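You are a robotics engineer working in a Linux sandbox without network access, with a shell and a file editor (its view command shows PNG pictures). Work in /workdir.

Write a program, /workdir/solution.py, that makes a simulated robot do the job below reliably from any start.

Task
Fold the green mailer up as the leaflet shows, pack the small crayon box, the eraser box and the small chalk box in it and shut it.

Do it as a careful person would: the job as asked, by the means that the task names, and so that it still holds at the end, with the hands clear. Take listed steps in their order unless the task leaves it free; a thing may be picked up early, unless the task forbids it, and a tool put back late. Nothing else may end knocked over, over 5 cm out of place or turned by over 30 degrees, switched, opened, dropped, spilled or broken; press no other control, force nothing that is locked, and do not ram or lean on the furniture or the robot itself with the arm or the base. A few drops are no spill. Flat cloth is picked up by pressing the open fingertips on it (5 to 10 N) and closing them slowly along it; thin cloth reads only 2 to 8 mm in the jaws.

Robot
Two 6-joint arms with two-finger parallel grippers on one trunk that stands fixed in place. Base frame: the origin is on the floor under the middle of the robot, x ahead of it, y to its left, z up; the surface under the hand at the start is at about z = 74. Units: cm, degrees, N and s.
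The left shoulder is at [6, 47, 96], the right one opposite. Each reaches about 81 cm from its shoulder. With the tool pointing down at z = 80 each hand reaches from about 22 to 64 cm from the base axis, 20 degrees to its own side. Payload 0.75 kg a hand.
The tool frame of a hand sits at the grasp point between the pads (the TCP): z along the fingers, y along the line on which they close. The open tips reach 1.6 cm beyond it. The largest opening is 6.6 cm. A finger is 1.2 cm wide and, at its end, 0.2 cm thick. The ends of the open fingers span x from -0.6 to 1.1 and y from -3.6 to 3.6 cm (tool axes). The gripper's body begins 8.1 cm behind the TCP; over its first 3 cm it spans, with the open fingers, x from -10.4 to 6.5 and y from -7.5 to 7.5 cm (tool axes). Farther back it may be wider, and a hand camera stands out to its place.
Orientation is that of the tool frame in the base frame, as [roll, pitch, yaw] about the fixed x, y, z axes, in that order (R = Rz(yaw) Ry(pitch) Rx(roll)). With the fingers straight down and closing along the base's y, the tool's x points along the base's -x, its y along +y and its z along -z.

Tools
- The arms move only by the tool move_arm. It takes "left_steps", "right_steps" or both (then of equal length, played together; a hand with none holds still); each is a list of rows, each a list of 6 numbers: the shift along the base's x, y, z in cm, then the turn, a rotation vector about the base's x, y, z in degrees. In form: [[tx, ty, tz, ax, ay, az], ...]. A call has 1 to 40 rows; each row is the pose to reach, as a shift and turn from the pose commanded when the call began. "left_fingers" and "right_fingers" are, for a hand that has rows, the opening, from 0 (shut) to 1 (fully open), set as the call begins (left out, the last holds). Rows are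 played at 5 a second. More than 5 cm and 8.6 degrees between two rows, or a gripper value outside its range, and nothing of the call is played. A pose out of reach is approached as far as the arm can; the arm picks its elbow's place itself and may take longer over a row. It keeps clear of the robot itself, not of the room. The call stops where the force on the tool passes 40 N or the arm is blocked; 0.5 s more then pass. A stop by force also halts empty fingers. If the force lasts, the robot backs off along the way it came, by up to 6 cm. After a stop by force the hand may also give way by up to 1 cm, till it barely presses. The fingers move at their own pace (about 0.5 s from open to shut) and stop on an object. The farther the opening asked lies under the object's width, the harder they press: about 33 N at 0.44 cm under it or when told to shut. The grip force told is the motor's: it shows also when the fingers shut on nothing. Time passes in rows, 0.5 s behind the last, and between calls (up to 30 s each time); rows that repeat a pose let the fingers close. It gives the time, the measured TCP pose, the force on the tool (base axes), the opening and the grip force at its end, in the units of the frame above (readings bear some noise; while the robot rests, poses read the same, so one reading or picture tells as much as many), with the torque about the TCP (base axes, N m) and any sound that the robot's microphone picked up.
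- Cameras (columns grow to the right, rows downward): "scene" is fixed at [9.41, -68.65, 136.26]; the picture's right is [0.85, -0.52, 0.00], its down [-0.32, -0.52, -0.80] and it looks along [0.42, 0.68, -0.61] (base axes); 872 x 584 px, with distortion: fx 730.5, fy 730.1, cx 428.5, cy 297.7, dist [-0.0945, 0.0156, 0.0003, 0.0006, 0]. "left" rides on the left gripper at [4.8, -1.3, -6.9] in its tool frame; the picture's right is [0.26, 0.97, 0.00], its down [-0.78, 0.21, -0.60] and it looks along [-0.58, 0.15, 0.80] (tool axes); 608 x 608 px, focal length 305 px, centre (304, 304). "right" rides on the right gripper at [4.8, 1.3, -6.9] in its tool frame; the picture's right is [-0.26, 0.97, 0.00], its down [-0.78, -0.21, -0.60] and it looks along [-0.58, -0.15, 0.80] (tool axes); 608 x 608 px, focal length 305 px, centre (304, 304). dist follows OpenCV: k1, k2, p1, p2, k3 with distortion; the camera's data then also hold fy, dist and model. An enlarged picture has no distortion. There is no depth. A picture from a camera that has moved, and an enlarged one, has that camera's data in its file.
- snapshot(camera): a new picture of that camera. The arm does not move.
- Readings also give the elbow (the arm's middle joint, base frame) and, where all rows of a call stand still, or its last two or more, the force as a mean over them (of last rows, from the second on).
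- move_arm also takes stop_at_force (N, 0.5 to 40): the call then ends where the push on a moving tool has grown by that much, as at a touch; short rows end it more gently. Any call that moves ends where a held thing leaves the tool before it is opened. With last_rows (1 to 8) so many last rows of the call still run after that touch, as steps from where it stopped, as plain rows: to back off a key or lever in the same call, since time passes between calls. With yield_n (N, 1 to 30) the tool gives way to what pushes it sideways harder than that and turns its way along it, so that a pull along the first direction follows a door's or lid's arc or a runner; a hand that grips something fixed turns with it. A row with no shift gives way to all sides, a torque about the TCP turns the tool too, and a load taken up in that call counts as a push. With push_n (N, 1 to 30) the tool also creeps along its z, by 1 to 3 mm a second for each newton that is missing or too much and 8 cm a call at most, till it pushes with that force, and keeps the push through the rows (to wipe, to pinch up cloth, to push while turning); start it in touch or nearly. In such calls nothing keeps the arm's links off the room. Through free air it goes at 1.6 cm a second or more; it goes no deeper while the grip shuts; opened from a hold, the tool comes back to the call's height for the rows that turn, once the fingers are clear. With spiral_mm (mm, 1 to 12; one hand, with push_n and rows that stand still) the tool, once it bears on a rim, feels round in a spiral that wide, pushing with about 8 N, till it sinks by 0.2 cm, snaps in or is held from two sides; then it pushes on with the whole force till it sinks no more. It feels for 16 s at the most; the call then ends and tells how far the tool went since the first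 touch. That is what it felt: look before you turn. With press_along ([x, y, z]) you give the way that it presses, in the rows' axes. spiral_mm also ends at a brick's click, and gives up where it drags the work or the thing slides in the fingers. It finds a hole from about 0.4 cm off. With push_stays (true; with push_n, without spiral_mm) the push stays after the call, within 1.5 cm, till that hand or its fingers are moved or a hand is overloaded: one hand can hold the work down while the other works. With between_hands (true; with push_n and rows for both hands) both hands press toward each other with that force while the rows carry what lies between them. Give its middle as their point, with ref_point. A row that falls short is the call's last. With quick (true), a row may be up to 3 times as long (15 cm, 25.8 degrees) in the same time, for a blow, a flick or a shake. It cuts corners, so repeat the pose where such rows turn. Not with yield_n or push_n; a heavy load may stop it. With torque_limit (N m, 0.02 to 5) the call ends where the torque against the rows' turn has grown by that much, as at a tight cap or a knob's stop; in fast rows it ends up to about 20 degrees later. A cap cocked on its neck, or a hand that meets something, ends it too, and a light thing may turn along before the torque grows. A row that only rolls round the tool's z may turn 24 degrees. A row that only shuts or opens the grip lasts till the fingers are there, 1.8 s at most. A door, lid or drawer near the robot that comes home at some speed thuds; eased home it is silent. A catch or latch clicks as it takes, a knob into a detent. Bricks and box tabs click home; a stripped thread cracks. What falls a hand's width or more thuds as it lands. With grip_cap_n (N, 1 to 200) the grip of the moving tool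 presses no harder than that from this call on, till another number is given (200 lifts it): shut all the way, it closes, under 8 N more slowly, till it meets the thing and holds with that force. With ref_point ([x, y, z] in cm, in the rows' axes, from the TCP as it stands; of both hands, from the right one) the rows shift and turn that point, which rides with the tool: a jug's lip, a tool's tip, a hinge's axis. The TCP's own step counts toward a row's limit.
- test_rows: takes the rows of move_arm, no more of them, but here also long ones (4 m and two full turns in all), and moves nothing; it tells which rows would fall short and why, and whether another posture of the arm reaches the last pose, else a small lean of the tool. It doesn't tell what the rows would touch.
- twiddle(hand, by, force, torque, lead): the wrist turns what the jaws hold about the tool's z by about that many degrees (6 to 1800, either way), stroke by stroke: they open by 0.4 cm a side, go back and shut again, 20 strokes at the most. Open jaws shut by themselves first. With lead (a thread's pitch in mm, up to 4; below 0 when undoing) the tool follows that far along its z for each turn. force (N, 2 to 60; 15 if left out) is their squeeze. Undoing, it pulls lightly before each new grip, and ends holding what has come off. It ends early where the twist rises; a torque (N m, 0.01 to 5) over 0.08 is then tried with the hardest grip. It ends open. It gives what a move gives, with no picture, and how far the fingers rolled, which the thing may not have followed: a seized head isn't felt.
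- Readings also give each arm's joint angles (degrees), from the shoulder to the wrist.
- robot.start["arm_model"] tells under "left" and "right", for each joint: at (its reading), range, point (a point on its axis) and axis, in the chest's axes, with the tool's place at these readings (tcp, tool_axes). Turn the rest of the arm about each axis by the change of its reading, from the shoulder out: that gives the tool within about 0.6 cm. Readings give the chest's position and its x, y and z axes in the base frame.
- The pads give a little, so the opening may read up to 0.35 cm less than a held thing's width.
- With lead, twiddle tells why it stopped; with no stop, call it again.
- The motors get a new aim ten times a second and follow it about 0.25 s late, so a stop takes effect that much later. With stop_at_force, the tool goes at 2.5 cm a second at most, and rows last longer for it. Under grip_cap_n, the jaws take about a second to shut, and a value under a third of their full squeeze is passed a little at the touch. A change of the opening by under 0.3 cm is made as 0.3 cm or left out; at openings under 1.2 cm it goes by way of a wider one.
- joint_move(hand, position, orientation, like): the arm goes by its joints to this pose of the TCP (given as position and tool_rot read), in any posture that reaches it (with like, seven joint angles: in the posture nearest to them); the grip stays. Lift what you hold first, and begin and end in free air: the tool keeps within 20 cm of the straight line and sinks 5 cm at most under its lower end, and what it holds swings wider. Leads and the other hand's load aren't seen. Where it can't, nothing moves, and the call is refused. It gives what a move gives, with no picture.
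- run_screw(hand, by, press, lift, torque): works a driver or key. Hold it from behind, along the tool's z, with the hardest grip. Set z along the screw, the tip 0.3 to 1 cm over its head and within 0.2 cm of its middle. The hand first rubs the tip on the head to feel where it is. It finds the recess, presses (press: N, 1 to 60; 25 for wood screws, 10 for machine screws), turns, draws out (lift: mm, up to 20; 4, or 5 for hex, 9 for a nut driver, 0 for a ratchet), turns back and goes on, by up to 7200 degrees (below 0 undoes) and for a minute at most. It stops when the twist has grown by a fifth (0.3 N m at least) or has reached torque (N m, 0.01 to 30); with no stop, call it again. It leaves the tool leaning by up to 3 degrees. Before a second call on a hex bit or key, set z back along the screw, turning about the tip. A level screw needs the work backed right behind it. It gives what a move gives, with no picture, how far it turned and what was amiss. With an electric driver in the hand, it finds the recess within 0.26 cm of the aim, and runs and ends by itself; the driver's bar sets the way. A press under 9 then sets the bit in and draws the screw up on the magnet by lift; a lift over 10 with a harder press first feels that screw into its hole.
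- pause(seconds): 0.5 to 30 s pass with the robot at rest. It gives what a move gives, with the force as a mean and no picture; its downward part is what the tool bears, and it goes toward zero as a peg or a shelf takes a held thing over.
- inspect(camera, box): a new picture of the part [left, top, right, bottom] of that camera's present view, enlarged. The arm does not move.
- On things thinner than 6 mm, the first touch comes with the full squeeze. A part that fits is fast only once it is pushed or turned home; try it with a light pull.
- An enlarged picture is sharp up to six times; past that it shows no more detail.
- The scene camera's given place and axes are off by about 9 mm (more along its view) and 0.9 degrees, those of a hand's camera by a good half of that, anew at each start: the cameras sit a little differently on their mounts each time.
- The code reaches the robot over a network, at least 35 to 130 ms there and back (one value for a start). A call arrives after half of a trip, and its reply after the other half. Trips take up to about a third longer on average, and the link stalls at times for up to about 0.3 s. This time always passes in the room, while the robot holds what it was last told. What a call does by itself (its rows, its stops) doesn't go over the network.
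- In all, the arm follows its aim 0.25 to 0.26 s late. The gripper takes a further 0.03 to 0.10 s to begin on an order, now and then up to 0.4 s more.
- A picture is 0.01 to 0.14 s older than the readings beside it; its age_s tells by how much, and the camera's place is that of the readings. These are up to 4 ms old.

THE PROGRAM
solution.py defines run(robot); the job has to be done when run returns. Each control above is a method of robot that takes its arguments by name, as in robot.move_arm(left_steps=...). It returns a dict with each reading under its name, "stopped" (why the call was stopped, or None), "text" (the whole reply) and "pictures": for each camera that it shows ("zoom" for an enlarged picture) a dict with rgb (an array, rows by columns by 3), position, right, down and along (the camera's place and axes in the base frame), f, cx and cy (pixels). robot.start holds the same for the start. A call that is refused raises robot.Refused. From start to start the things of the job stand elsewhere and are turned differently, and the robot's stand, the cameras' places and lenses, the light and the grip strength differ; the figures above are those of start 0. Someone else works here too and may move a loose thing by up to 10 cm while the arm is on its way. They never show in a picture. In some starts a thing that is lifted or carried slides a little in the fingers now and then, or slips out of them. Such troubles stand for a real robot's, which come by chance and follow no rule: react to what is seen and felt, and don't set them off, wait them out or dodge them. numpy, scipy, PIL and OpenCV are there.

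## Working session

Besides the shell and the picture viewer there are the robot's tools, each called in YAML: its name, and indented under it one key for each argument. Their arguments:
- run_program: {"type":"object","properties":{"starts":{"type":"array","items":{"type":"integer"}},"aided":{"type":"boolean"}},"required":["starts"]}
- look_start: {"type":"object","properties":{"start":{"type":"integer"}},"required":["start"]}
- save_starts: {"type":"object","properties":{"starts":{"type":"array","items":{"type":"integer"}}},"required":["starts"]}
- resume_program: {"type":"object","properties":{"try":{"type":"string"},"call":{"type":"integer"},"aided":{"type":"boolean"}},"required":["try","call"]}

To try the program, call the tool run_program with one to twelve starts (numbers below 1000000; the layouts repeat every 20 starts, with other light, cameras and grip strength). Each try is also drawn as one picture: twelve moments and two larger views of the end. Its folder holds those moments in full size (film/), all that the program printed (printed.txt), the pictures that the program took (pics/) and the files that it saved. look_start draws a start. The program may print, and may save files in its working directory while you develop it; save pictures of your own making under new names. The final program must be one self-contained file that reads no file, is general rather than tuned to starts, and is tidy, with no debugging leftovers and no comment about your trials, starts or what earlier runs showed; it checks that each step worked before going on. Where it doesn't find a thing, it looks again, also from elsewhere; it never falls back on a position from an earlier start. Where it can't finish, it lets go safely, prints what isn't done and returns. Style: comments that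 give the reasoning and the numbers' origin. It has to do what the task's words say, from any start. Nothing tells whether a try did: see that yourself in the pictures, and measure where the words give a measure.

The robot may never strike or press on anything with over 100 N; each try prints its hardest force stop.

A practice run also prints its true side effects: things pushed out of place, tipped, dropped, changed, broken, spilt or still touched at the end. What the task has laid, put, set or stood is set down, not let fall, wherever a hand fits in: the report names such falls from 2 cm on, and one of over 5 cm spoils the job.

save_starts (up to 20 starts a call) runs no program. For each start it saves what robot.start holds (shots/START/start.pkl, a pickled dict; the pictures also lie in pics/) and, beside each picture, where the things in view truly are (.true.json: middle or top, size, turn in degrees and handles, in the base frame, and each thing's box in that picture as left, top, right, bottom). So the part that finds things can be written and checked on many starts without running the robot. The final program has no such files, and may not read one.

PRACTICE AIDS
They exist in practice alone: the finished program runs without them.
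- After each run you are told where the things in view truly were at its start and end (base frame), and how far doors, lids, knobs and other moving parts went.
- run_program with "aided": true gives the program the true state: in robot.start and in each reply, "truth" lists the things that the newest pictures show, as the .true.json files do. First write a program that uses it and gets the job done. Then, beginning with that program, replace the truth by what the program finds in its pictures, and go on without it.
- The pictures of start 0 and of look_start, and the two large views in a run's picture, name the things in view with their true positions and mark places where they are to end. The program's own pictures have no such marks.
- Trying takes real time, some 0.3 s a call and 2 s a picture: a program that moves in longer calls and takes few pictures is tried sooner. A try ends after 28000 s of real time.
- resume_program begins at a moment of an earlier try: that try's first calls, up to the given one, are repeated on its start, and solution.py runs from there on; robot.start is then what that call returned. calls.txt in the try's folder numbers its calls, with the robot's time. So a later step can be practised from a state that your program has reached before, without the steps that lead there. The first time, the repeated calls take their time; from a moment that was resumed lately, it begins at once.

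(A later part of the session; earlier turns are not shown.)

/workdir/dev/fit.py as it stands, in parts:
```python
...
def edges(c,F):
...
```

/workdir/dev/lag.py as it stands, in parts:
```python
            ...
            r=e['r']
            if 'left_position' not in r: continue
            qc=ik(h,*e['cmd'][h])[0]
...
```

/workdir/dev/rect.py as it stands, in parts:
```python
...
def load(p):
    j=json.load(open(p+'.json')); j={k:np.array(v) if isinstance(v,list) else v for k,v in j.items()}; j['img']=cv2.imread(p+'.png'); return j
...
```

```bash
mkdir -p /workdir/src; cd /workdir/src; cat > a_geometry.py <<'E'
import cv2
import numpy as np
from scipy.ndimage import map_coordinates
from scipy.optimize import least_squares

# ----------------------------------------------------------------------------------------------
# Poses (cm, degrees) and the arms' kinematics
# ----------------------------------------------------------------------------------------------

TABLE = 74.0
SIDE = {"left": 1, "right": -1}
OTHER = {"left": "right", "right": "left"}
FULL_OPENING = 6.6


def vec(*x):
    return np.array(x, float)


def unit(v):
    v = np.asarray(v, float)
    return v / (np.linalg.norm(v) + 1e-12)


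def rot(v):
    return cv2.Rodrigues(np.radians(np.asarray(v, float)))[0]


def rotvec(R):
    """Rotation vector in degrees (OpenCV's own rounds small turns to nothing)."""
    v = vec(R[2, 1] - R[1, 2], R[0, 2] - R[2, 0], R[1, 0] - R[0, 1]) / 2
    s, c = np.linalg.norm(v), (np.trace(R) - 1) / 2
    if c < -0.99:
        return np.degrees(cv2.Rodrigues(R)[0].ravel())
    return np.degrees(v * (np.arctan2(s, c) / s if s > 1e-9 else 1.0))


def rx(a):
    return rot([a, 0, 0])


def ry(a):
    return rot([0, a, 0])


def rz(a):
    return rot([0, 0, a])


def wrap(a):
    return (a + 180) % 360 - 180


def sin(a):
    return np.sin(np.radians(a))


def cos(a):
    return np.cos(np.radians(a))


class Pose:
    """A place p and axes R; `a @ b` chains poses, `a(points)` carries points over."""

    def __init__(self, p=(0, 0, 0), R=None):
        self.p = np.array(p, float)
        self.R = np.eye(3) if R is None else R

    def __matmul__(self, other):
        return Pose(self.p + self.R @ other.p, self.R @ other.R)

    def __call__(self, points):
        return np.asarray(points, float) @ self.R.T + self.p

    def inv(self):
        return Pose(-self.R.T @ self.p, self.R.T)

    def shifted(self, *d):
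        return Pose(self.p + np.ravel(d), self.R)

    def toward(self, other, t):
        return Pose(self.p + t * (other.p - self.p), rot(t * rotvec(other.R @ self.R.T)) @ self.R)

    def gap(self, other):
        return np.linalg.norm(other.p - self.p), np.linalg.norm(rotvec(other.R @ self.R.T))

    @property
    def yaw(self):
        return np.degrees(np.arctan2(self.R[1, 0], self.R[0, 0]))


def nudge(x):
    return Pose(x[:3], rot(x[3:6]))


DOWN = np.diag([-1.0, 1.0, -1.0])

# Link lengths and joint ranges are those of robot.start["arm_model"]: the upper arm goes 30 cm up
# and 6 cm ahead, the forearm is 30 cm long, the TCP lies 20 cm beyond the wrist.
UPPER_ARM = vec(6, 0, 30)
FOREARM, HAND = 30.0, 20.0
TOOL_AXES = ry(90)


def shoulder(side):
    return vec(6, 47 * SIDE[side], 96)


def forward(side, q):
    """TCP pose for the six joint angles; the left arm's yaw and roll joints are mirrored."""
    m = -SIDE[side]
    R = rz(m * q[0]) @ ry(q[1])
    p = shoulder(side) + R @ UPPER_ARM
    R = R @ ry(q[2] - 90) @ rx(m * q[3])
    p = p + R[:, 0] * FOREARM
    R = R @ ry(q[4]) @ rx(m * q[5])
    return Pose(p + R[:, 0] * HAND, R @ TOOL_AXES)


def wrist_distance(side, pose):
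    return np.linalg.norm(pose.p - HAND * pose.R[:, 2] - shoulder(side))


def inverse(side, pose):
    """Joint angles for a TCP pose, elbow up and wrist bent downward; stretched if out of reach."""
    m = -SIDE[side]
    w = pose.p - HAND * pose.R[:, 2] - shoulder(side)
    a, d = np.linalg.norm(UPPER_ARM), np.linalg.norm(w)
    crank = np.degrees(np.arctan2(UPPER_ARM[0], UPPER_ARM[2]))
    at_shoulder = np.degrees(np.arccos(np.clip((a * a + d * d - FOREARM ** 2) / (2 * a * d), -1, 1)))
    at_elbow = np.degrees(np.arccos(np.clip((a * a + FOREARM ** 2 - d * d) / (2 * a * FOREARM), -1, 1)))
    q0 = np.degrees(np.arctan2(w[1], w[0]))
    q1 = 90 - np.degrees(np.arctan2(w[2], np.hypot(w[0], w[1]))) - at_shoulder - crank
    q2 = 180 - at_elbow + crank
    W = (rz(q0) @ ry(q1 + q2 - 90)).T @ pose.R @ TOOL_AXES.T
    q3, q4, q5 = np.degrees([np.arctan2(W[1, 0], -W[2, 0]), np.arccos(np.clip(W[0, 0], -1, 1)),
                             np.arctan2(W[0, 1], W[0, 2])])
    return vec(m * q0, q1, q2, m * q3, q4, m * q5)
E
cat > b_mailer.py <<'E'
from a_geometry import *

# ----------------------------------------------------------------------------------------------
# The mailer: rigid panels on creases
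# ----------------------------------------------------------------------------------------------
# The die cut was measured on rectified pictures of the flat blank. Mailer axes: origin in the
# middle of the bottom, x to the right, y toward the lid, z up. L and R are the sides x < 0, x > 0.

CARD = 0.28


def die_cut():
    panels = {}

    def add(name, parent, pivot, axis, outline):
        a = np.array(outline, float)
        if np.sum(a[:, 0] * np.roll(a[:, 1], -1) - a[:, 1] * np.roll(a[:, 0], -1)) < 0:
            a = a[::-1]
        panels[name] = dict(parent=parent, pivot=vec(*pivot, 0), axis=vec(*axis, 0), outline=a)

    def both(half):
        return half + [(-x, y) for x, y in half[::-1] if x]

    add("bottom", None, (0, 0), (1, 0), both([(9.3, -5.15), (9.3, 5.15)]))
    add("front", "bottom", (0, -5.15), (-1, 0),
        both([(0, -9.78), (0.6, -9.93), (1.0, -10.35), (1.12, -10.84), (9.0, -10.84), (9.0, -5.15)]))
    add("back", "bottom", (0, 5.15), (1, 0), both([(9.0, 5.15), (9.0, 10.96)]))
    add("lid", "back", (0, 10.96), (1, 0), both([(8.26, 10.96), (8.26, 20.93)]))
    add("tuck", "lid", (0, 20.93), (1, 0),
        both([(7.78, 20.93), (7.78, 23.9), (7.62, 24.7), (7.2, 25.38), (6.48, 25.9), (5.65, 26.07)]))
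    ear = [(9.0, 5.47), (13.33, 5.47), (13.73, 5.9), (13.73, 9.08), (11.27, 10.52), (9.0, 10.66)]
    wing = [(8.26, 11.24), (9.0, 11.33), (9.82, 11.67), (10.56, 12.18), (11.51, 13.11), (12.56, 14.51),
            (13.14, 15.47), (13.14, 18.5), (8.26, 20.25)]
    for end, s in (("L", -1), ("R", 1)):
        for name, parent, outline in (
                ("earF", "front", [(x, -y) for x, y in ear]),
                ("earB", "back", ear),
                ("outer", "bottom", [(9.3, -5.15), (10, -5.27), (15.14, -5.27), (15.14, 5.27), (10, 5.27), (9.3, 5.15)]),
                ("top", "outer" + end, [(15.14, -4.85), (15.81, -4.83), (15.81, 4.83), (15.14, 4.85)]),
                ("inner", "top" + end, [(15.81, -4.83), (21.35, -4.54), (21.35, 4.54), (15.81, 4.83)]),
                ("wing", "lid", wing)):
            add(name + end, parent, (s * outline[0][0], 0), (0, -s), [(s * x, y) for x, y in outline])
    return panels


PANELS = die_cut()
NAMES = list(PANELS)


def folded(angles):
    """For each panel, the pose that takes its flat coordinates to the mailer's at these crease angles."""
    poses = {}
    for name, panel in PANELS.items():
        R = rot(panel["axis"] * angles.get(name, 0.0))
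        turn = Pose(panel["pivot"] - R @ panel["pivot"], R)
        poses[name] = poses[panel["parent"]] @ turn if panel["parent"] else turn
    return poses


def within(outline, xy):
    x, y = xy[:, :1], xy[:, 1:2]
    a, b = outline, np.roll(outline, -1, 0)
    crossing = (b[:, 0] - a[:, 0]) * (y - a[:, 1]) / (b[:, 1] - a[:, 1] + 1e-12) + a[:, 0]
    return (((a[:, 1] > y) != (b[:, 1] > y)) & (x < crossing)).sum(1) % 2 == 1


def ray_hits(poses, eye, rays):
    """How far along each ray (1 = its end) each panel is met; inf where it is missed."""
    hits = np.full((len(rays), len(NAMES)), np.inf)
    for i, name in enumerate(NAMES):
        o, d = poses[name].inv()(eye), rays @ poses[name].R
        s = -o[2] / np.where(np.abs(d[:, 2]) < 1e-9, 1e-9, d[:, 2])
        met = (s > 0) & within(PANELS[name]["outline"], o[:2] + s[:, None] * d[:, :2])
        hits[met, i] = s[met]
    return hits


def edge_samples(step):
    """Rows of (panel number, x, y, direction) along all panel edges."""
    rows = []
    for i, name in enumerate(NAMES):
        a = PANELS[name]["outline"]
        for p, q in zip(a, np.roll(a, -1, 0)):
            n = int(round(np.linalg.norm(q - p) / step))
            rows += [[i, *(p + (q - p) * (k + 0.5) / n), *unit(q - p)] for k in range(n)]
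    return np.array(rows)


def carried_by():
    """[i, j] is true where crease j moves panel i."""
    table = np.zeros((len(NAMES), len(NAMES)), bool)
    for i, name in enumerate(NAMES):
        while PANELS[name]["parent"]:
            table[i, NAMES.index(name)] = True
            name = PANELS[name]["parent"]
    return table


EDGES = edge_samples(0.4)
CARRIED = carried_by()
E
cat > c_vision.py <<'E'
from b_mailer import *

# ----------------------------------------------------------------------------------------------
# Pictures
# ----------------------------------------------------------------------------------------------


class View:
    """A picture with its camera's pose (x right, y down, z ahead)."""

    def __init__(self, picture):
        u, _, v = np.linalg.svd(np.array([picture["right"], picture["down"], picture["along"]], float).T)
        self.pose = Pose(picture["position"], u @ v)
        self.f = vec(picture["f"], picture.get("fy", picture["f"]))
        self.centre = vec(picture["cx"], picture["cy"]) - 0.5
        self.dist = picture.get("dist")
        self.rgb = np.asarray(picture["rgb"])
        # The log ratio of green to the larger other colour is about 0.4 on the card and about 0 on
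        # the table in any light; the 12 grey levels keep the grain of dark parts out of it.
        soft = cv2.GaussianBlur(self.rgb.astype(np.float32), (0, 0), 0.7)
        self.green = np.log((soft[..., 1] + 12) / (np.maximum(soft[..., 0], soft[..., 2]) + 12))
        self.bright = soft.max(2)
        self.not_green = self.rgb[..., ::2].mean(2, dtype=np.float32)

    def depth(self, points):
        return (points - self.pose.p) @ self.pose.R[:, 2]

    def project(self, points):
        d = (points - self.pose.p) @ self.pose.R
        xy = d[..., :2] / np.maximum(d[..., 2:], 1e-3)
        if self.dist is not None:
            r2 = np.minimum(np.sum(xy * xy, -1, keepdims=True), 1.5)
            xy = xy * (1 + self.dist[0] * r2 + self.dist[1] * r2 * r2)
        return xy * self.f + self.centre

    def shows(self, points, rim=4):
        uv = self.project(points)
        size = vec(*self.rgb.shape[1::-1])
        return (self.depth(points) > 2) & np.all((uv > rim) & (uv < size - 1 - rim), -1)


def sample(image, uv, outside=0.0):
    return map_coordinates(image, [uv[..., 1], uv[..., 0]], order=1, cval=outside)


def sharpest_rise(image, uv, normal, offset):
    """Sub-pixel place of the rise in `image` within 2.5 px of the offset along the normal."""
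    e = np.arange(-2.5, 2.6, 0.5)
    profile = sample(image, uv[:, None] + (offset[:, None] + e)[..., None] * normal[:, None])
    rise = np.maximum(np.diff(profile, axis=1), 0) ** 2 + 1e-6
    return offset + rise @ (e[1:] - 0.25) / rise.sum(1)


def contour(view, poses):
    """Points on the panels' edges as the view sees them: panel, place, pixel, outward normal in the
    picture, and how far along the ray just outside of the edge another panel lies (1 = at the edge)."""
    panel = EDGES[:, 0].astype(int)
    R = np.array([poses[n].R for n in NAMES])[panel]
    P = np.einsum("nij,nj->ni", R[:, :, :2], EDGES[:, 1:3]) + np.array([poses[n].p for n in NAMES])[panel]
    along = np.einsum("nij,nj->ni", R[:, :, :2], EDGES[:, 3:5])
    out = np.cross(along, P - view.pose.p)
    out *= (np.sign(np.sum(out * np.cross(along, R[:, :, 2]), 1)) / np.linalg.norm(out, axis=1))[:, None]
    P = P + R[:, :, 2] * (CARD / 2 * np.sign(np.sum(out * R[:, :, 2], 1)))[:, None]
    seen = view.shows(P)
    panel, P, along, out = panel[seen], P[seen], along[seen], out[seen]
    uv = view.project(P)
    normal = (view.project(P + 0.01 * along) - uv)[:, ::-1] * [1, -1]
    outward = np.sign(np.sum(normal * (view.project(P + 0.01 * out) - uv), 1))
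    normal *= (outward / (np.linalg.norm(normal, axis=1) + 1e-12))[:, None]
    hits = ray_hits(poses, view.pose.p, P + 0.3 * out - view.pose.p)
    hits[np.arange(len(P)), panel] = np.inf
    return panel, P, uv, normal, hits.min(1, initial=np.inf)


def seek_outline(view, uv, normal, reach):
    """Offsets along the normals to where green gives way to something lit that is not green.
    Dark things don't count: they may be a finger in front of the card."""
    step = 0.5 if reach < 8 else 1.0
    s = np.arange(-reach - 4, reach + 4.01, step)
    k = int(3 / step)
    line = uv[:, None] + s[None, :, None] * normal[:, None]
    green, bright = sample(view.green, line), sample(view.bright, line)
    card = np.cumsum(np.clip((green - 0.1) / 0.15, 0, 1), 1)
    behind = np.cumsum(np.clip((0.25 - green) / 0.15, 0, 1) * np.clip((bright - 45) / 25, 0, 1), 1)
    j = np.arange(k, len(s) - k - 1)
    score = np.minimum(card[:, j] - card[:, j - k], behind[:, j + k] - behind[:, j]) / k
    best = np.argmax(score - 0.3 * np.abs(s[j]) / reach, 1)
    found = score[np.arange(len(uv)), best] > 0.6
    return sharpest_rise(view.not_green, uv, normal, s[j][best] + step / 2), found


class Fit:
    """Draws the model onto the green outline in some views, by Gauss-Newton steps with a narrowing search.
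    Unknown are the mailer's pose, a correction of each camera and the named creases; the `doubt`s
    are their standard deviations beforehand (cm, degrees)."""

    def __init__(self, views, pose, angles, doubt, camera_doubt, crease_doubt=None, reaches=(24, 16, 10, 6, 4, 3)):
        self.views, self.pose, self.angles = views, pose, dict(angles)
        self.creases = list(crease_doubt or {})
        spread = np.r_[doubt, np.tile(np.repeat(camera_doubt, 3), len(views)), [crease_doubt[n] for n in self.creases]]
        prior = np.diag(1 / spread ** 2)
        x = np.zeros(len(spread))
        for reach in reaches:
            J, r, self.panel, self.expected = self.measure(reach)
            scale = max(0.7, reach / 5)
            dx = np.zeros(len(x))
            for widen in (3, 2, 1, 1, 1):
                # Neighbouring edge points share their errors, so each counts as twice as noisy.
                w = 1 / (1 + ((r - J @ dx) / (scale * widen)) ** 2) / (2 * scale) ** 2
                information = (J * w[:, None]).T @ J + prior
                dx = np.linalg.solve(information, J.T @ (w * r) - prior @ x)
            x += dx
            self.apply(dx)
        self.covariance = np.linalg.inv(information)
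        self.panel = self.panel[np.abs(r - J @ dx) < 1.5]
        self.support = len(self.panel)
        sd = np.sqrt(np.diag(self.covariance))
        self.pose_sd = sd[:6]
        self.crease_sd = dict(zip(self.creases, sd[len(sd) - len(self.creases):]))

    def measure(self, reach):
        poses = {n: self.pose @ p for n, p in folded(self.angles).items()}
        first_crease = 6 + 6 * len(self.views)
        rows, offsets, panels, expected = [], [], [], 0
        for k, view in enumerate(self.views):
            panel, P, uv, normal, behind = contour(view, poses)
            offset, found = seek_outline(view, uv, normal, reach)
            use = found & np.isinf(behind)
            expected += np.isinf(behind).sum()
            panel, P, uv, normal = panel[use], P[use], uv[use], normal[use]
            G = np.stack([np.sum((view.project(P + 0.01 * e) - uv) * normal, 1) / 0.01 for e in np.eye(3)], 1)
            J = np.zeros((len(P), first_crease + len(self.creases)))
            J[:, :6] = np.c_[G, np.radians(np.cross(P - self.pose.p, G))]
            J[:, 6 + 6 * k:12 + 6 * k] = -np.c_[G, np.radians(np.cross(P - view.pose.p, G))]
            for i, name in enumerate(self.creases):
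                swing = np.cross(poses[name].R @ PANELS[name]["axis"], P - poses[name](PANELS[name]["pivot"]))
                J[:, first_crease + i] = CARRIED[panel, NAMES.index(name)] * np.radians(np.sum(swing * G, 1))
            rows.append(J)
            offsets.append(offset[use])
            panels.append(panel)
        return np.vstack(rows), np.concatenate(offsets), np.concatenate(panels), expected

    def apply(self, dx):
        def moved(pose, d):
            return Pose(pose.p + d[:3], rot(d[3:6]) @ pose.R)

        self.pose = moved(self.pose, dx)
        for k, view in enumerate(self.views):
            view.pose = moved(view.pose, dx[6 + 6 * k:])
        for name, d in zip(self.creases, dx[6 + 6 * len(self.views):]):
            self.angles[name] = self.angles.get(name, 0.0) + d


def on_table(x, y, yaw):
    return Pose((x, y, TABLE + CARD / 2), rz(yaw))


def find_blank(views):
    """Coarse pose of the flat blank and the share of it that was seen: the green of the views, laid on
    a 0.5 cm map of the table, is matched with the die cut at every 4 degrees."""
    cell, x0, y0, half = 0.5, -15.0, -85.0, 56
    Y, X = np.meshgrid(np.arange(y0, 75, cell), np.arange(x0, 100, cell))
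    P = np.stack([X, Y, np.full_like(X, TABLE + CARD)], -1)
    vote, seen = np.zeros(X.shape), np.zeros(X.shape)
    for view in views:
        uv, shown = view.project(P), view.shows(P)
        card = shown & (sample(view.green, uv) > 0.22)
        bare = shown & ~card & (sample(view.bright, uv) > 70)
        vote += 1.0 * card - 1.0 * bare
        seen += card
    vote = np.clip(vote, -1, 1).astype(np.float32)
    best = (-np.inf,)
    for yaw in range(-180, 180, 4):
        shape = np.zeros((2 * half + 1, 2 * half + 1), np.uint8)
        for panel in PANELS.values():
            corners = (panel["outline"] @ rz(yaw)[:2, :2].T / cell + half)[:, ::-1]
            cv2.fillPoly(shape, [np.round(corners * 16).astype(np.int32)], 1, shift=4)
        rim = cv2.dilate(shape, np.ones((9, 9), np.uint8)) - shape
        _, score, _, (j, i) = cv2.minMaxLoc(cv2.matchTemplate(vote, shape - np.float32(0.5) * rim, cv2.TM_CCORR))
        if score > best[0]:
            share = np.mean(seen[i:i + len(shape), j:j + len(shape)][shape > 0] > 0)
            best = (score, on_table(x0 + (i + half) * cell, y0 + (j + half) * cell, yaw), share)
    return best[1:]


def find_fingertips(views, tip, opening):
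    """Corrects `tip`, the fingertips' pose in a hand camera's frame, on the open fingers' outline.
    The fingers are what stays dark in all views while the room behind them changes."""
    view = views[0]
    image = np.max([v.bright for v in views], 0)
    t = np.linspace(0.15, 0.9, 14)[:, None]
    points, along, middle = [], [], []
    for s in (-1, 1):
        # Outline edges of a finger, triangulated from pictures at several openings: the 1 cm wide
        # end, and the first 2 cm of the inner far edge and of the outer near edge.
        for a, b in (((0.5, 0, 0), (-0.5, 0, 0)), ((-0.5, 0, 0), (-1.28, 0.21, -2)), ((0.46, 0.09, 0), (0.83, 0.94, -2))):
            a, b = ((vec(*c) + [0, opening / 2, 0]) * [1, s, 1] for c in (a, b))
            points.append(a + t * (b - a))
            along.append(np.tile(unit(b - a), (len(t), 1)))
            middle.append(np.tile(vec(0, s * (opening / 2 + 0.3), -1.2), (len(t), 1)))
    points, along, middle = np.vstack(points), np.vstack(along), np.vstack(middle)

    def pixels(pose, P):
        d = pose(P)
        return d[:, :2] / d[:, 2:] * view.f + view.centre

    x = np.zeros(6)
    for reach in (45, 25, 12, 5, 3):
        pose = tip @ nudge(x)
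        uv = pixels(pose, points)
        normal = (pixels(pose, points + 0.01 * along) - uv)[:, ::-1] * [1, -1]
        normal *= (np.sign(np.sum(normal * (uv - pixels(pose, middle)), 1)) / np.linalg.norm(normal, axis=1))[:, None]
        s = np.arange(-reach - 3, reach + 3.1)
        lit = np.clip((sample(image, uv[:, None] + s[None, :, None] * normal[:, None]) - 45) / 40, 0, 1)
        rise = lit[:, 4:] - lit[:, :-4]
        best = np.argmax(rise - 0.3 * np.abs(s[2:-2]) / reach, 1)
        found = rise[np.arange(len(uv)), best] > 0.5
        edge = uv + sharpest_rise(image, uv, normal, s[2:-2][best])[:, None] * normal

        def misfit(x):
            off = np.sum((pixels(tip @ nudge(x), points) - edge) * normal, 1)[found]
            return np.r_[off / max(1.0, reach / 5), x[:3] / 1.0, x[3:] / 0.4]

        result = least_squares(misfit, x, loss="soft_l1")
        x = result.x
    return tip @ nudge(x), np.sum(np.abs(result.fun[:-6]) < 1.5) / len(points)
E
cat > d_hands.py <<'E'
from c_vision import *

# ----------------------------------------------------------------------------------------------
# The hands: where they truly are, and how to get them where they should be
# ----------------------------------------------------------------------------------------------
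# All planning is done for the "tip" pose: the tool's axes, with the origin in the middle between
# the very ends of the fingers.

NOMINAL_TIP = Pose((0.2, 0, 1.6))

# Standard deviations of what differs anew at each start: joint zeros (degrees), the arm's foot and
# the camera's mount (cm, degrees).
ERROR_SPREAD = np.r_[[1.0, 1.0, 1.0, 2.5, 2.5, 3.0], [0.6] * 3, [0.4] * 3, [0.6] * 3, [0.6] * 3]


class Hand:
    def __init__(self, side, reply):
        self.side = side
        self.errors = np.zeros(len(ERROR_SPREAD))
        self.take(reply)
        self.command = self.reading
        self.mount = self.reading.inv() @ View(reply["pictures"][side]).pose
        self.tip_in_camera = self.mount.inv() @ NOMINAL_TIP
        self.aim = self.tip
        self.play = vec(0.33, 0.65, 0.55, 0.25, 0.3, 0.3)

    def take(self, reply):
        roll, pitch, yaw = reply[self.side + "_tool_rot"]
        self.reading = Pose(reply[self.side + "_position"], rz(yaw) @ ry(pitch) @ rx(roll))
        self.joints = inverse(self.side, self.reading)
        self.opening = reply[self.side + "_grip_width"]
        self.force = vec(*reply.get(self.side + "_mean force", reply[self.side + "_force"]))

    def foot(self, errors):
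        at = Pose(shoulder(self.side))
        return at @ nudge(errors[6:12]) @ at.inv()

    def camera_at(self, joints, errors=None):
        e = self.errors if errors is None else errors
        return self.foot(e) @ forward(self.side, joints + e[:6]) @ self.mount @ nudge(e[12:])

    @property
    def tip(self):
        return self.camera_at(self.joints) @ self.tip_in_camera

    def joints_for(self, tip):
        tool = self.mount @ nudge(self.errors[12:]) @ self.tip_in_camera
        return inverse(self.side, self.foot(self.errors).inv() @ tip @ tool.inv()) - self.errors[:6]

    def commands(self, tips):
        """The poses to command so that the tip goes through `tips`. Friction makes each joint trail its
        command by a nearly fixed angle, so the command leads by that much the way the joint is going."""
        before = self.joints_for(self.aim)
        lead = np.clip((inverse(self.side, self.command) - before) / self.play, -1, 1)
        poses = []
        for tip in tips:
            q = self.joints_for(tip)
            lead = np.clip(lead + (q - before) / 0.12, -1, 1)
            poses.append(forward(self.side, q + lead * self.play))
            before = q
        return poses


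def calibrate(hands, sightings, blank):
    """Least squares for both arms' errors and the blank's pose. A sighting is (side, joint readings,
    the camera's pose over the blank as the picture gives it, weights of that pose)."""
    n = len(ERROR_SPREAD)
    sides = list(hands)

    def split(x):
        return {s: x[3 + i * n:3 + (i + 1) * n] for i, s in enumerate(sides)}

    def misfit(x):
        errors, over = split(x), on_table(*x[:3]).inv()
        out = [e / ERROR_SPREAD for e in errors.values()]
        for side, joints, seen, weights in sightings:
            camera = over @ hands[side].camera_at(joints, errors[side])
            out.append(weights @ np.r_[camera.p - seen.p, rotvec(camera.R @ seen.R.T)])
        return np.concatenate(out)

    start = np.r_[blank.p[:2], blank.yaw, np.concatenate([hands[s].errors for s in sides])]
    result = least_squares(misfit, start, loss="soft_l1", f_scale=2.0, max_nfev=25)
    for side, errors in split(result.x).items():
        hands[side].errors = errors
    return on_table(*result.x[:3]), result.fun[2 * n:].reshape(-1, 6)
E
cd /workdir/dev; cat > t_find.py <<'E'
import sys; sys.path.insert(0,'/workdir/src')
from d_hands import *
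import pickle,json,time
np.set_printoptions(precision=2,suppress=True,linewidth=200)
for i in range(20):
    s=pickle.load(open(f'/workdir/shots/{i}/start.pkl','rb')); t=time.time()
    m=[t for t in json.load(open(f'/workdir/shots/{i}/pics/000_right.true.json'))['things'] if t['name']=='green mailer'][0]
    V=[View(p) for p in s['pictures'].values()]
    p,share=find_blank(V)
    f=Fit([View(s['pictures']['right'])],p,{},[1e-3]*6,(2,4),reaches=(40,30,20,12,8,5,3))
    print(i,p.p[:2]-m['centre'][:2],wrap(p.yaw-m['yaw']),round(share,2),f.support,f.expected,round(time.time()-t,1))
h=Hand('right',s); print(h.joints,s['right_joint angles'],forward('right',h.joints).gap(h.reading),h.joints_for(h.tip))
h=Hand('left',s); print(h.joints,s['left_joint angles'],forward('left',h.joints).gap(h.reading),h.joints_for(h.tip))
E
python3 t_find.py
```

```text
0 [-1.  -0.7] -1.0 0.98 387 416 0.3
1 [ 0.  -0.6] 2.0 0.91 308 411 0.3
2 [0.7 1.4] 0.0 0.98 349 411 0.3
3 [ 0.1 -0.5] -2.0 0.97 337 411 0.3
4 [-1.9 -1.1] -2.0 0.99 382 407 0.3
5 [0.  0.7] 0.0 0.98 314 415 0.3
6 [-0.8  1.3] 0.0 0.98 329 354 0.3
7 [-0.5  0.8] -2.0 0.93 267 279 0.3
8 [-0.1 -1.2] 2.0 0.98 381 393 0.3
9 [-1.2 -0.5] -1.0 0.99 306 408 0.3
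10 [ 0.1 -1. ] -1.0 0.92 256 286 0.3
11 [-0.3  1.2] -1.0 0.98 332 407 0.3
12 [0.6 1. ] 2.0 0.9 267 312 0.4
13 [ 0.4 -1.3] -1.0 0.98 319 373 0.4
14 [-0.2 -1.3] 2.0 0.97 307 390 0.3
15 [1.7 0.1] 0.0 0.99 325 407 0.3
16 [ 0.  -0.1] -1.0 0.97 300 334 0.4
17 [0.2 1.5] -1.0 0.98 366 407 0.4
18 [1.4 0.1] 2.0 0.95 298 329 0.3
19 [-1.3 -0.2] -1.0 0.97 364 387 0.3
[60.2  13.75 70.41  0.05 97.14 59.9 ] [60.2, 13.8, 0.0, 70.4, 0.1, 97.1, 59.9] (np.float64(7.32410687763558e-15), np.float64(4.2748485833147524e-15)) [60.2  13.75 70.41  0.05 97.14 59.9 ]
[42.62 15.41 80.73  0.02 85.06 42.41] [42.6, 15.5, 0.0, 80.6, 0.0, 85.1, 42.4] (np.float64(1.5888218580782548e-14), np.float64(1.4090234721407121e-14)) [42.62 15.41 80.73  0.02 85.06 42.41]
```

```bash
cd /workdir; ls; cat src/a_geometry.py; cat src/b_mailer.py
```

```text
dev
pics
runs
shots
solution.py
src
start0
tab.py
tab2.py
import cv2
import numpy as np
from scipy.ndimage import map_coordinates
from scipy.optimize import least_squares

# ----------------------------------------------------------------------------------------------
# Poses (cm, degrees) and the arms' kinematics
# ----------------------------------------------------------------------------------------------

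TABLE = 74.0
SIDE = {"left": 1, "right": -1}
OTHER = {"left": "right", "right": "left"}
FULL_OPENING = 6.6


def vec(*x):
    return np.array(x, float)


def unit(v):
    v = np.asarray(v, float)
    return v / (np.linalg.norm(v) + 1e-12)


def rot(v):
    return cv2.Rodrigues(np.radians(np.asarray(v, float)))[0]


def rotvec(R):
    """Rotation vector in degrees (OpenCV's own rounds small turns to nothing)."""
    v = vec(R[2, 1] - R[1, 2], R[0, 2] - R[2, 0], R[1, 0] - R[0, 1]) / 2
    s, c = np.linalg.norm(v), (np.trace(R) - 1) / 2
    if c < -0.99:
        return np.degrees(cv2.Rodrigues(R)[0].ravel())
    return np.degrees(v * (np.arctan2(s, c) / s if s > 1e-9 else 1.0))


def rx(a):
    return rot([a, 0, 0])


def ry(a):
    return rot([0, a, 0])


def rz(a):
    return rot([0, 0, a])


def wrap(a):
    return (a + 180) % 360 - 180


def sin(a):
    return np.sin(np.radians(a))


def cos(a):
    return np.cos(np.radians(a))


class Pose:
    """A place p and axes R; `a @ b` chains poses, `a(points)` carries points over."""

    def __init__(self, p=(0, 0, 0), R=None):
        self.p = np.array(p, float)
        self.R = np.eye(3) if R is None else R

    def __matmul__(self, other):
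        return Pose(self.p + self.R @ other.p, self.R @ other.R)

    def __call__(self, points):
        return np.asarray(points, float) @ self.R.T + self.p

    def inv(self):
        return Pose(-self.R.T @ self.p, self.R.T)

    def shifted(self, *d):
        return Pose(self.p + np.ravel(d), self.R)

    def toward(self, other, t):
        return Pose(self.p + t * (other.p - self.p), rot(t * rotvec(other.R @ self.R.T)) @ self.R)

    def gap(self, other):
        return np.linalg.norm(other.p - self.p), np.linalg.norm(rotvec(other.R @ self.R.T))

    @property
    def yaw(self):
        return np.degrees(np.arctan2(self.R[1, 0], self.R[0, 0]))


def nudge(x):
    return Pose(x[:3], rot(x[3:6]))


DOWN = np.diag([-1.0, 1.0, -1.0])

# Link lengths and joint ranges are those of robot.start["arm_model"]: the upper arm goes 30 cm up
# and 6 cm ahead, the forearm is 30 cm long, the TCP lies 20 cm beyond the wrist.
UPPER_ARM = vec(6, 0, 30)
FOREARM, HAND = 30.0, 20.0
TOOL_AXES = ry(90)


def shoulder(side):
    return vec(6, 47 * SIDE[side], 96)


def forward(side, q):
    """TCP pose for the six joint angles; the left arm's yaw and roll joints are mirrored."""
    m = -SIDE[side]
    R = rz(m * q[0]) @ ry(q[1])
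    p = shoulder(side) + R @ UPPER_ARM
    R = R @ ry(q[2] - 90) @ rx(m * q[3])
    p = p + R[:, 0] * FOREARM
    R = R @ ry(q[4]) @ rx(m * q[5])
    return Pose(p + R[:, 0] * HAND, R @ TOOL_AXES)


def wrist_distance(side, pose):
    return np.linalg.norm(pose.p - HAND * pose.R[:, 2] - shoulder(side))


def inverse(side, pose):
    """Joint angles for a TCP pose, elbow up and wrist bent downward; stretched if out of reach."""
    m = -SIDE[side]
    w = pose.p - HAND * pose.R[:, 2] - shoulder(side)
    a, d = np.linalg.norm(UPPER_ARM), np.linalg.norm(w)
    crank = np.degrees(np.arctan2(UPPER_ARM[0], UPPER_ARM[2]))
    at_shoulder = np.degrees(np.arccos(np.clip((a * a + d * d - FOREARM ** 2) / (2 * a * d), -1, 1)))
    at_elbow = np.degrees(np.arccos(np.clip((a * a + FOREARM ** 2 - d * d) / (2 * a * FOREARM), -1, 1)))
    q0 = np.degrees(np.arctan2(w[1], w[0]))
    q1 = 90 - np.degrees(np.arctan2(w[2], np.hypot(w[0], w[1]))) - at_shoulder - crank
    q2 = 180 - at_elbow + crank
    W = (rz(q0) @ ry(q1 + q2 - 90)).T @ pose.R @ TOOL_AXES.T
    q3, q4, q5 = np.degrees([np.arctan2(W[1, 0], -W[2, 0]), np.arccos(np.clip(W[0, 0], -1, 1)),
                             np.arctan2(W[0, 1], W[0, 2])])
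    return vec(m * q0, q1, q2, m * q3, q4, m * q5)
from a_geometry import *

# ----------------------------------------------------------------------------------------------
# The mailer: rigid panels on creases
# ----------------------------------------------------------------------------------------------
# The die cut was measured on rectified pictures of the flat blank. Mailer axes: origin in the
# middle of the bottom, x to the right, y toward the lid, z up. L and R are the sides x < 0, x > 0.

CARD = 0.28


def die_cut():
    panels = {}

    def add(name, parent, pivot, axis, outline):
        a = np.array(outline, float)
        if np.sum(a[:, 0] * np.roll(a[:, 1], -1) - a[:, 1] * np.roll(a[:, 0], -1)) < 0:
            a = a[::-1]
        panels[name] = dict(parent=parent, pivot=vec(*pivot, 0), axis=vec(*axis, 0), outline=a)

    def both(half):
        return half + [(-x, y) for x, y in half[::-1] if x]

    add("bottom", None, (0, 0), (1, 0), both([(9.3, -5.15), (9.3, 5.15)]))
    add("front", "bottom", (0, -5.15), (-1, 0),
        both([(0, -9.78), (0.6, -9.93), (1.0, -10.35), (1.12, -10.84), (9.0, -10.84), (9.0, -5.15)]))
    add("back", "bottom", (0, 5.15), (1, 0), both([(9.0, 5.15), (9.0, 10.96)]))
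    add("lid", "back", (0, 10.96), (1, 0), both([(8.26, 10.96), (8.26, 20.93)]))
    add("tuck", "lid", (0, 20.93), (1, 0),
        both([(7.78, 20.93), (7.78, 23.9), (7.62, 24.7), (7.2, 25.38), (6.48, 25.9), (5.65, 26.07)]))
    ear = [(9.0, 5.47), (13.33, 5.47), (13.73, 5.9), (13.73, 9.08), (11.27, 10.52), (9.0, 10.66)]
    wing = [(8.26, 11.24), (9.0, 11.33), (9.82, 11.67), (10.56, 12.18), (11.51, 13.11), (12.56, 14.51),
            (13.14, 15.47), (13.14, 18.5), (8.26, 20.25)]
    for end, s in (("L", -1), ("R", 1)):
        for name, parent, outline in (
                ("earF", "front", [(x, -y) for x, y in ear]),
                ("earB", "back", ear),
                ("outer", "bottom", [(9.3, -5.15), (10, -5.27), (15.14, -5.27), (15.14, 5.27), (10, 5.27), (9.3, 5.15)]),
                ("top", "outer" + end, [(15.14, -4.85), (15.81, -4.83), (15.81, 4.83), (15.14, 4.85)]),
                ("inner", "top" + end, [(15.81, -4.83), (21.35, -4.54), (21.35, 4.54), (15.81, 4.83)]),
                ("wing", "lid", wing)):
            add(name + end, parent, (s * outline[0][0], 0), (0, -s), [(s * x, y) for x, y in outline])
    return panels


PANELS = die_cut()
NAMES = list(PANELS)


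def folded(angles):
    """For each panel, the pose that takes its flat coordinates to the mailer's at these crease angles."""
    poses = {}
    for name, panel in PANELS.items():
        R = rot(panel["axis"] * angles.get(name, 0.0))
        turn = Pose(panel["pivot"] - R @ panel["pivot"], R)
        poses[name] = poses[panel["parent"]] @ turn if panel["parent"] else turn
    return poses


def within(outline, xy):
    x, y = xy[:, :1], xy[:, 1:2]
    a, b = outline, np.roll(outline, -1, 0)
    crossing = (b[:, 0] - a[:, 0]) * (y - a[:, 1]) / (b[:, 1] - a[:, 1] + 1e-12) + a[:, 0]
    return (((a[:, 1] > y) != (b[:, 1] > y)) & (x < crossing)).sum(1) % 2 == 1


def ray_hits(poses, eye, rays):
    """How far along each ray (1 = its end) each panel is met; inf where it is missed."""
    hits = np.full((len(rays), len(NAMES)), np.inf)
    for i, name in enumerate(NAMES):
        o, d = poses[name].inv()(eye), rays @ poses[name].R
        s = -o[2] / np.where(np.abs(d[:, 2]) < 1e-9, 1e-9, d[:, 2])
        met = (s > 0) & within(PANELS[name]["outline"], o[:2] + s[:, None] * d[:, :2])
        hits[met, i] = s[met]
    return hits


def edge_samples(step):
    """Rows of (panel number, x, y, direction) along all panel edges."""
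    rows = []
    for i, name in enumerate(NAMES):
        a = PANELS[name]["outline"]
        for p, q in zip(a, np.roll(a, -1, 0)):
            n = int(round(np.linalg.norm(q - p) / step))
            rows += [[i, *(p + (q - p) * (k + 0.5) / n), *unit(q - p)] for k in range(n)]
    return np.array(rows)


def carried_by():
    """[i, j] is true where crease j moves panel i."""
    table = np.zeros((len(NAMES), len(NAMES)), bool)
    for i, name in enumerate(NAMES):
        while PANELS[name]["parent"]:
            table[i, NAMES.index(name)] = True
            name = PANELS[name]["parent"]
    return table


EDGES = edge_samples(0.4)
CARRIED = carried_by()
```

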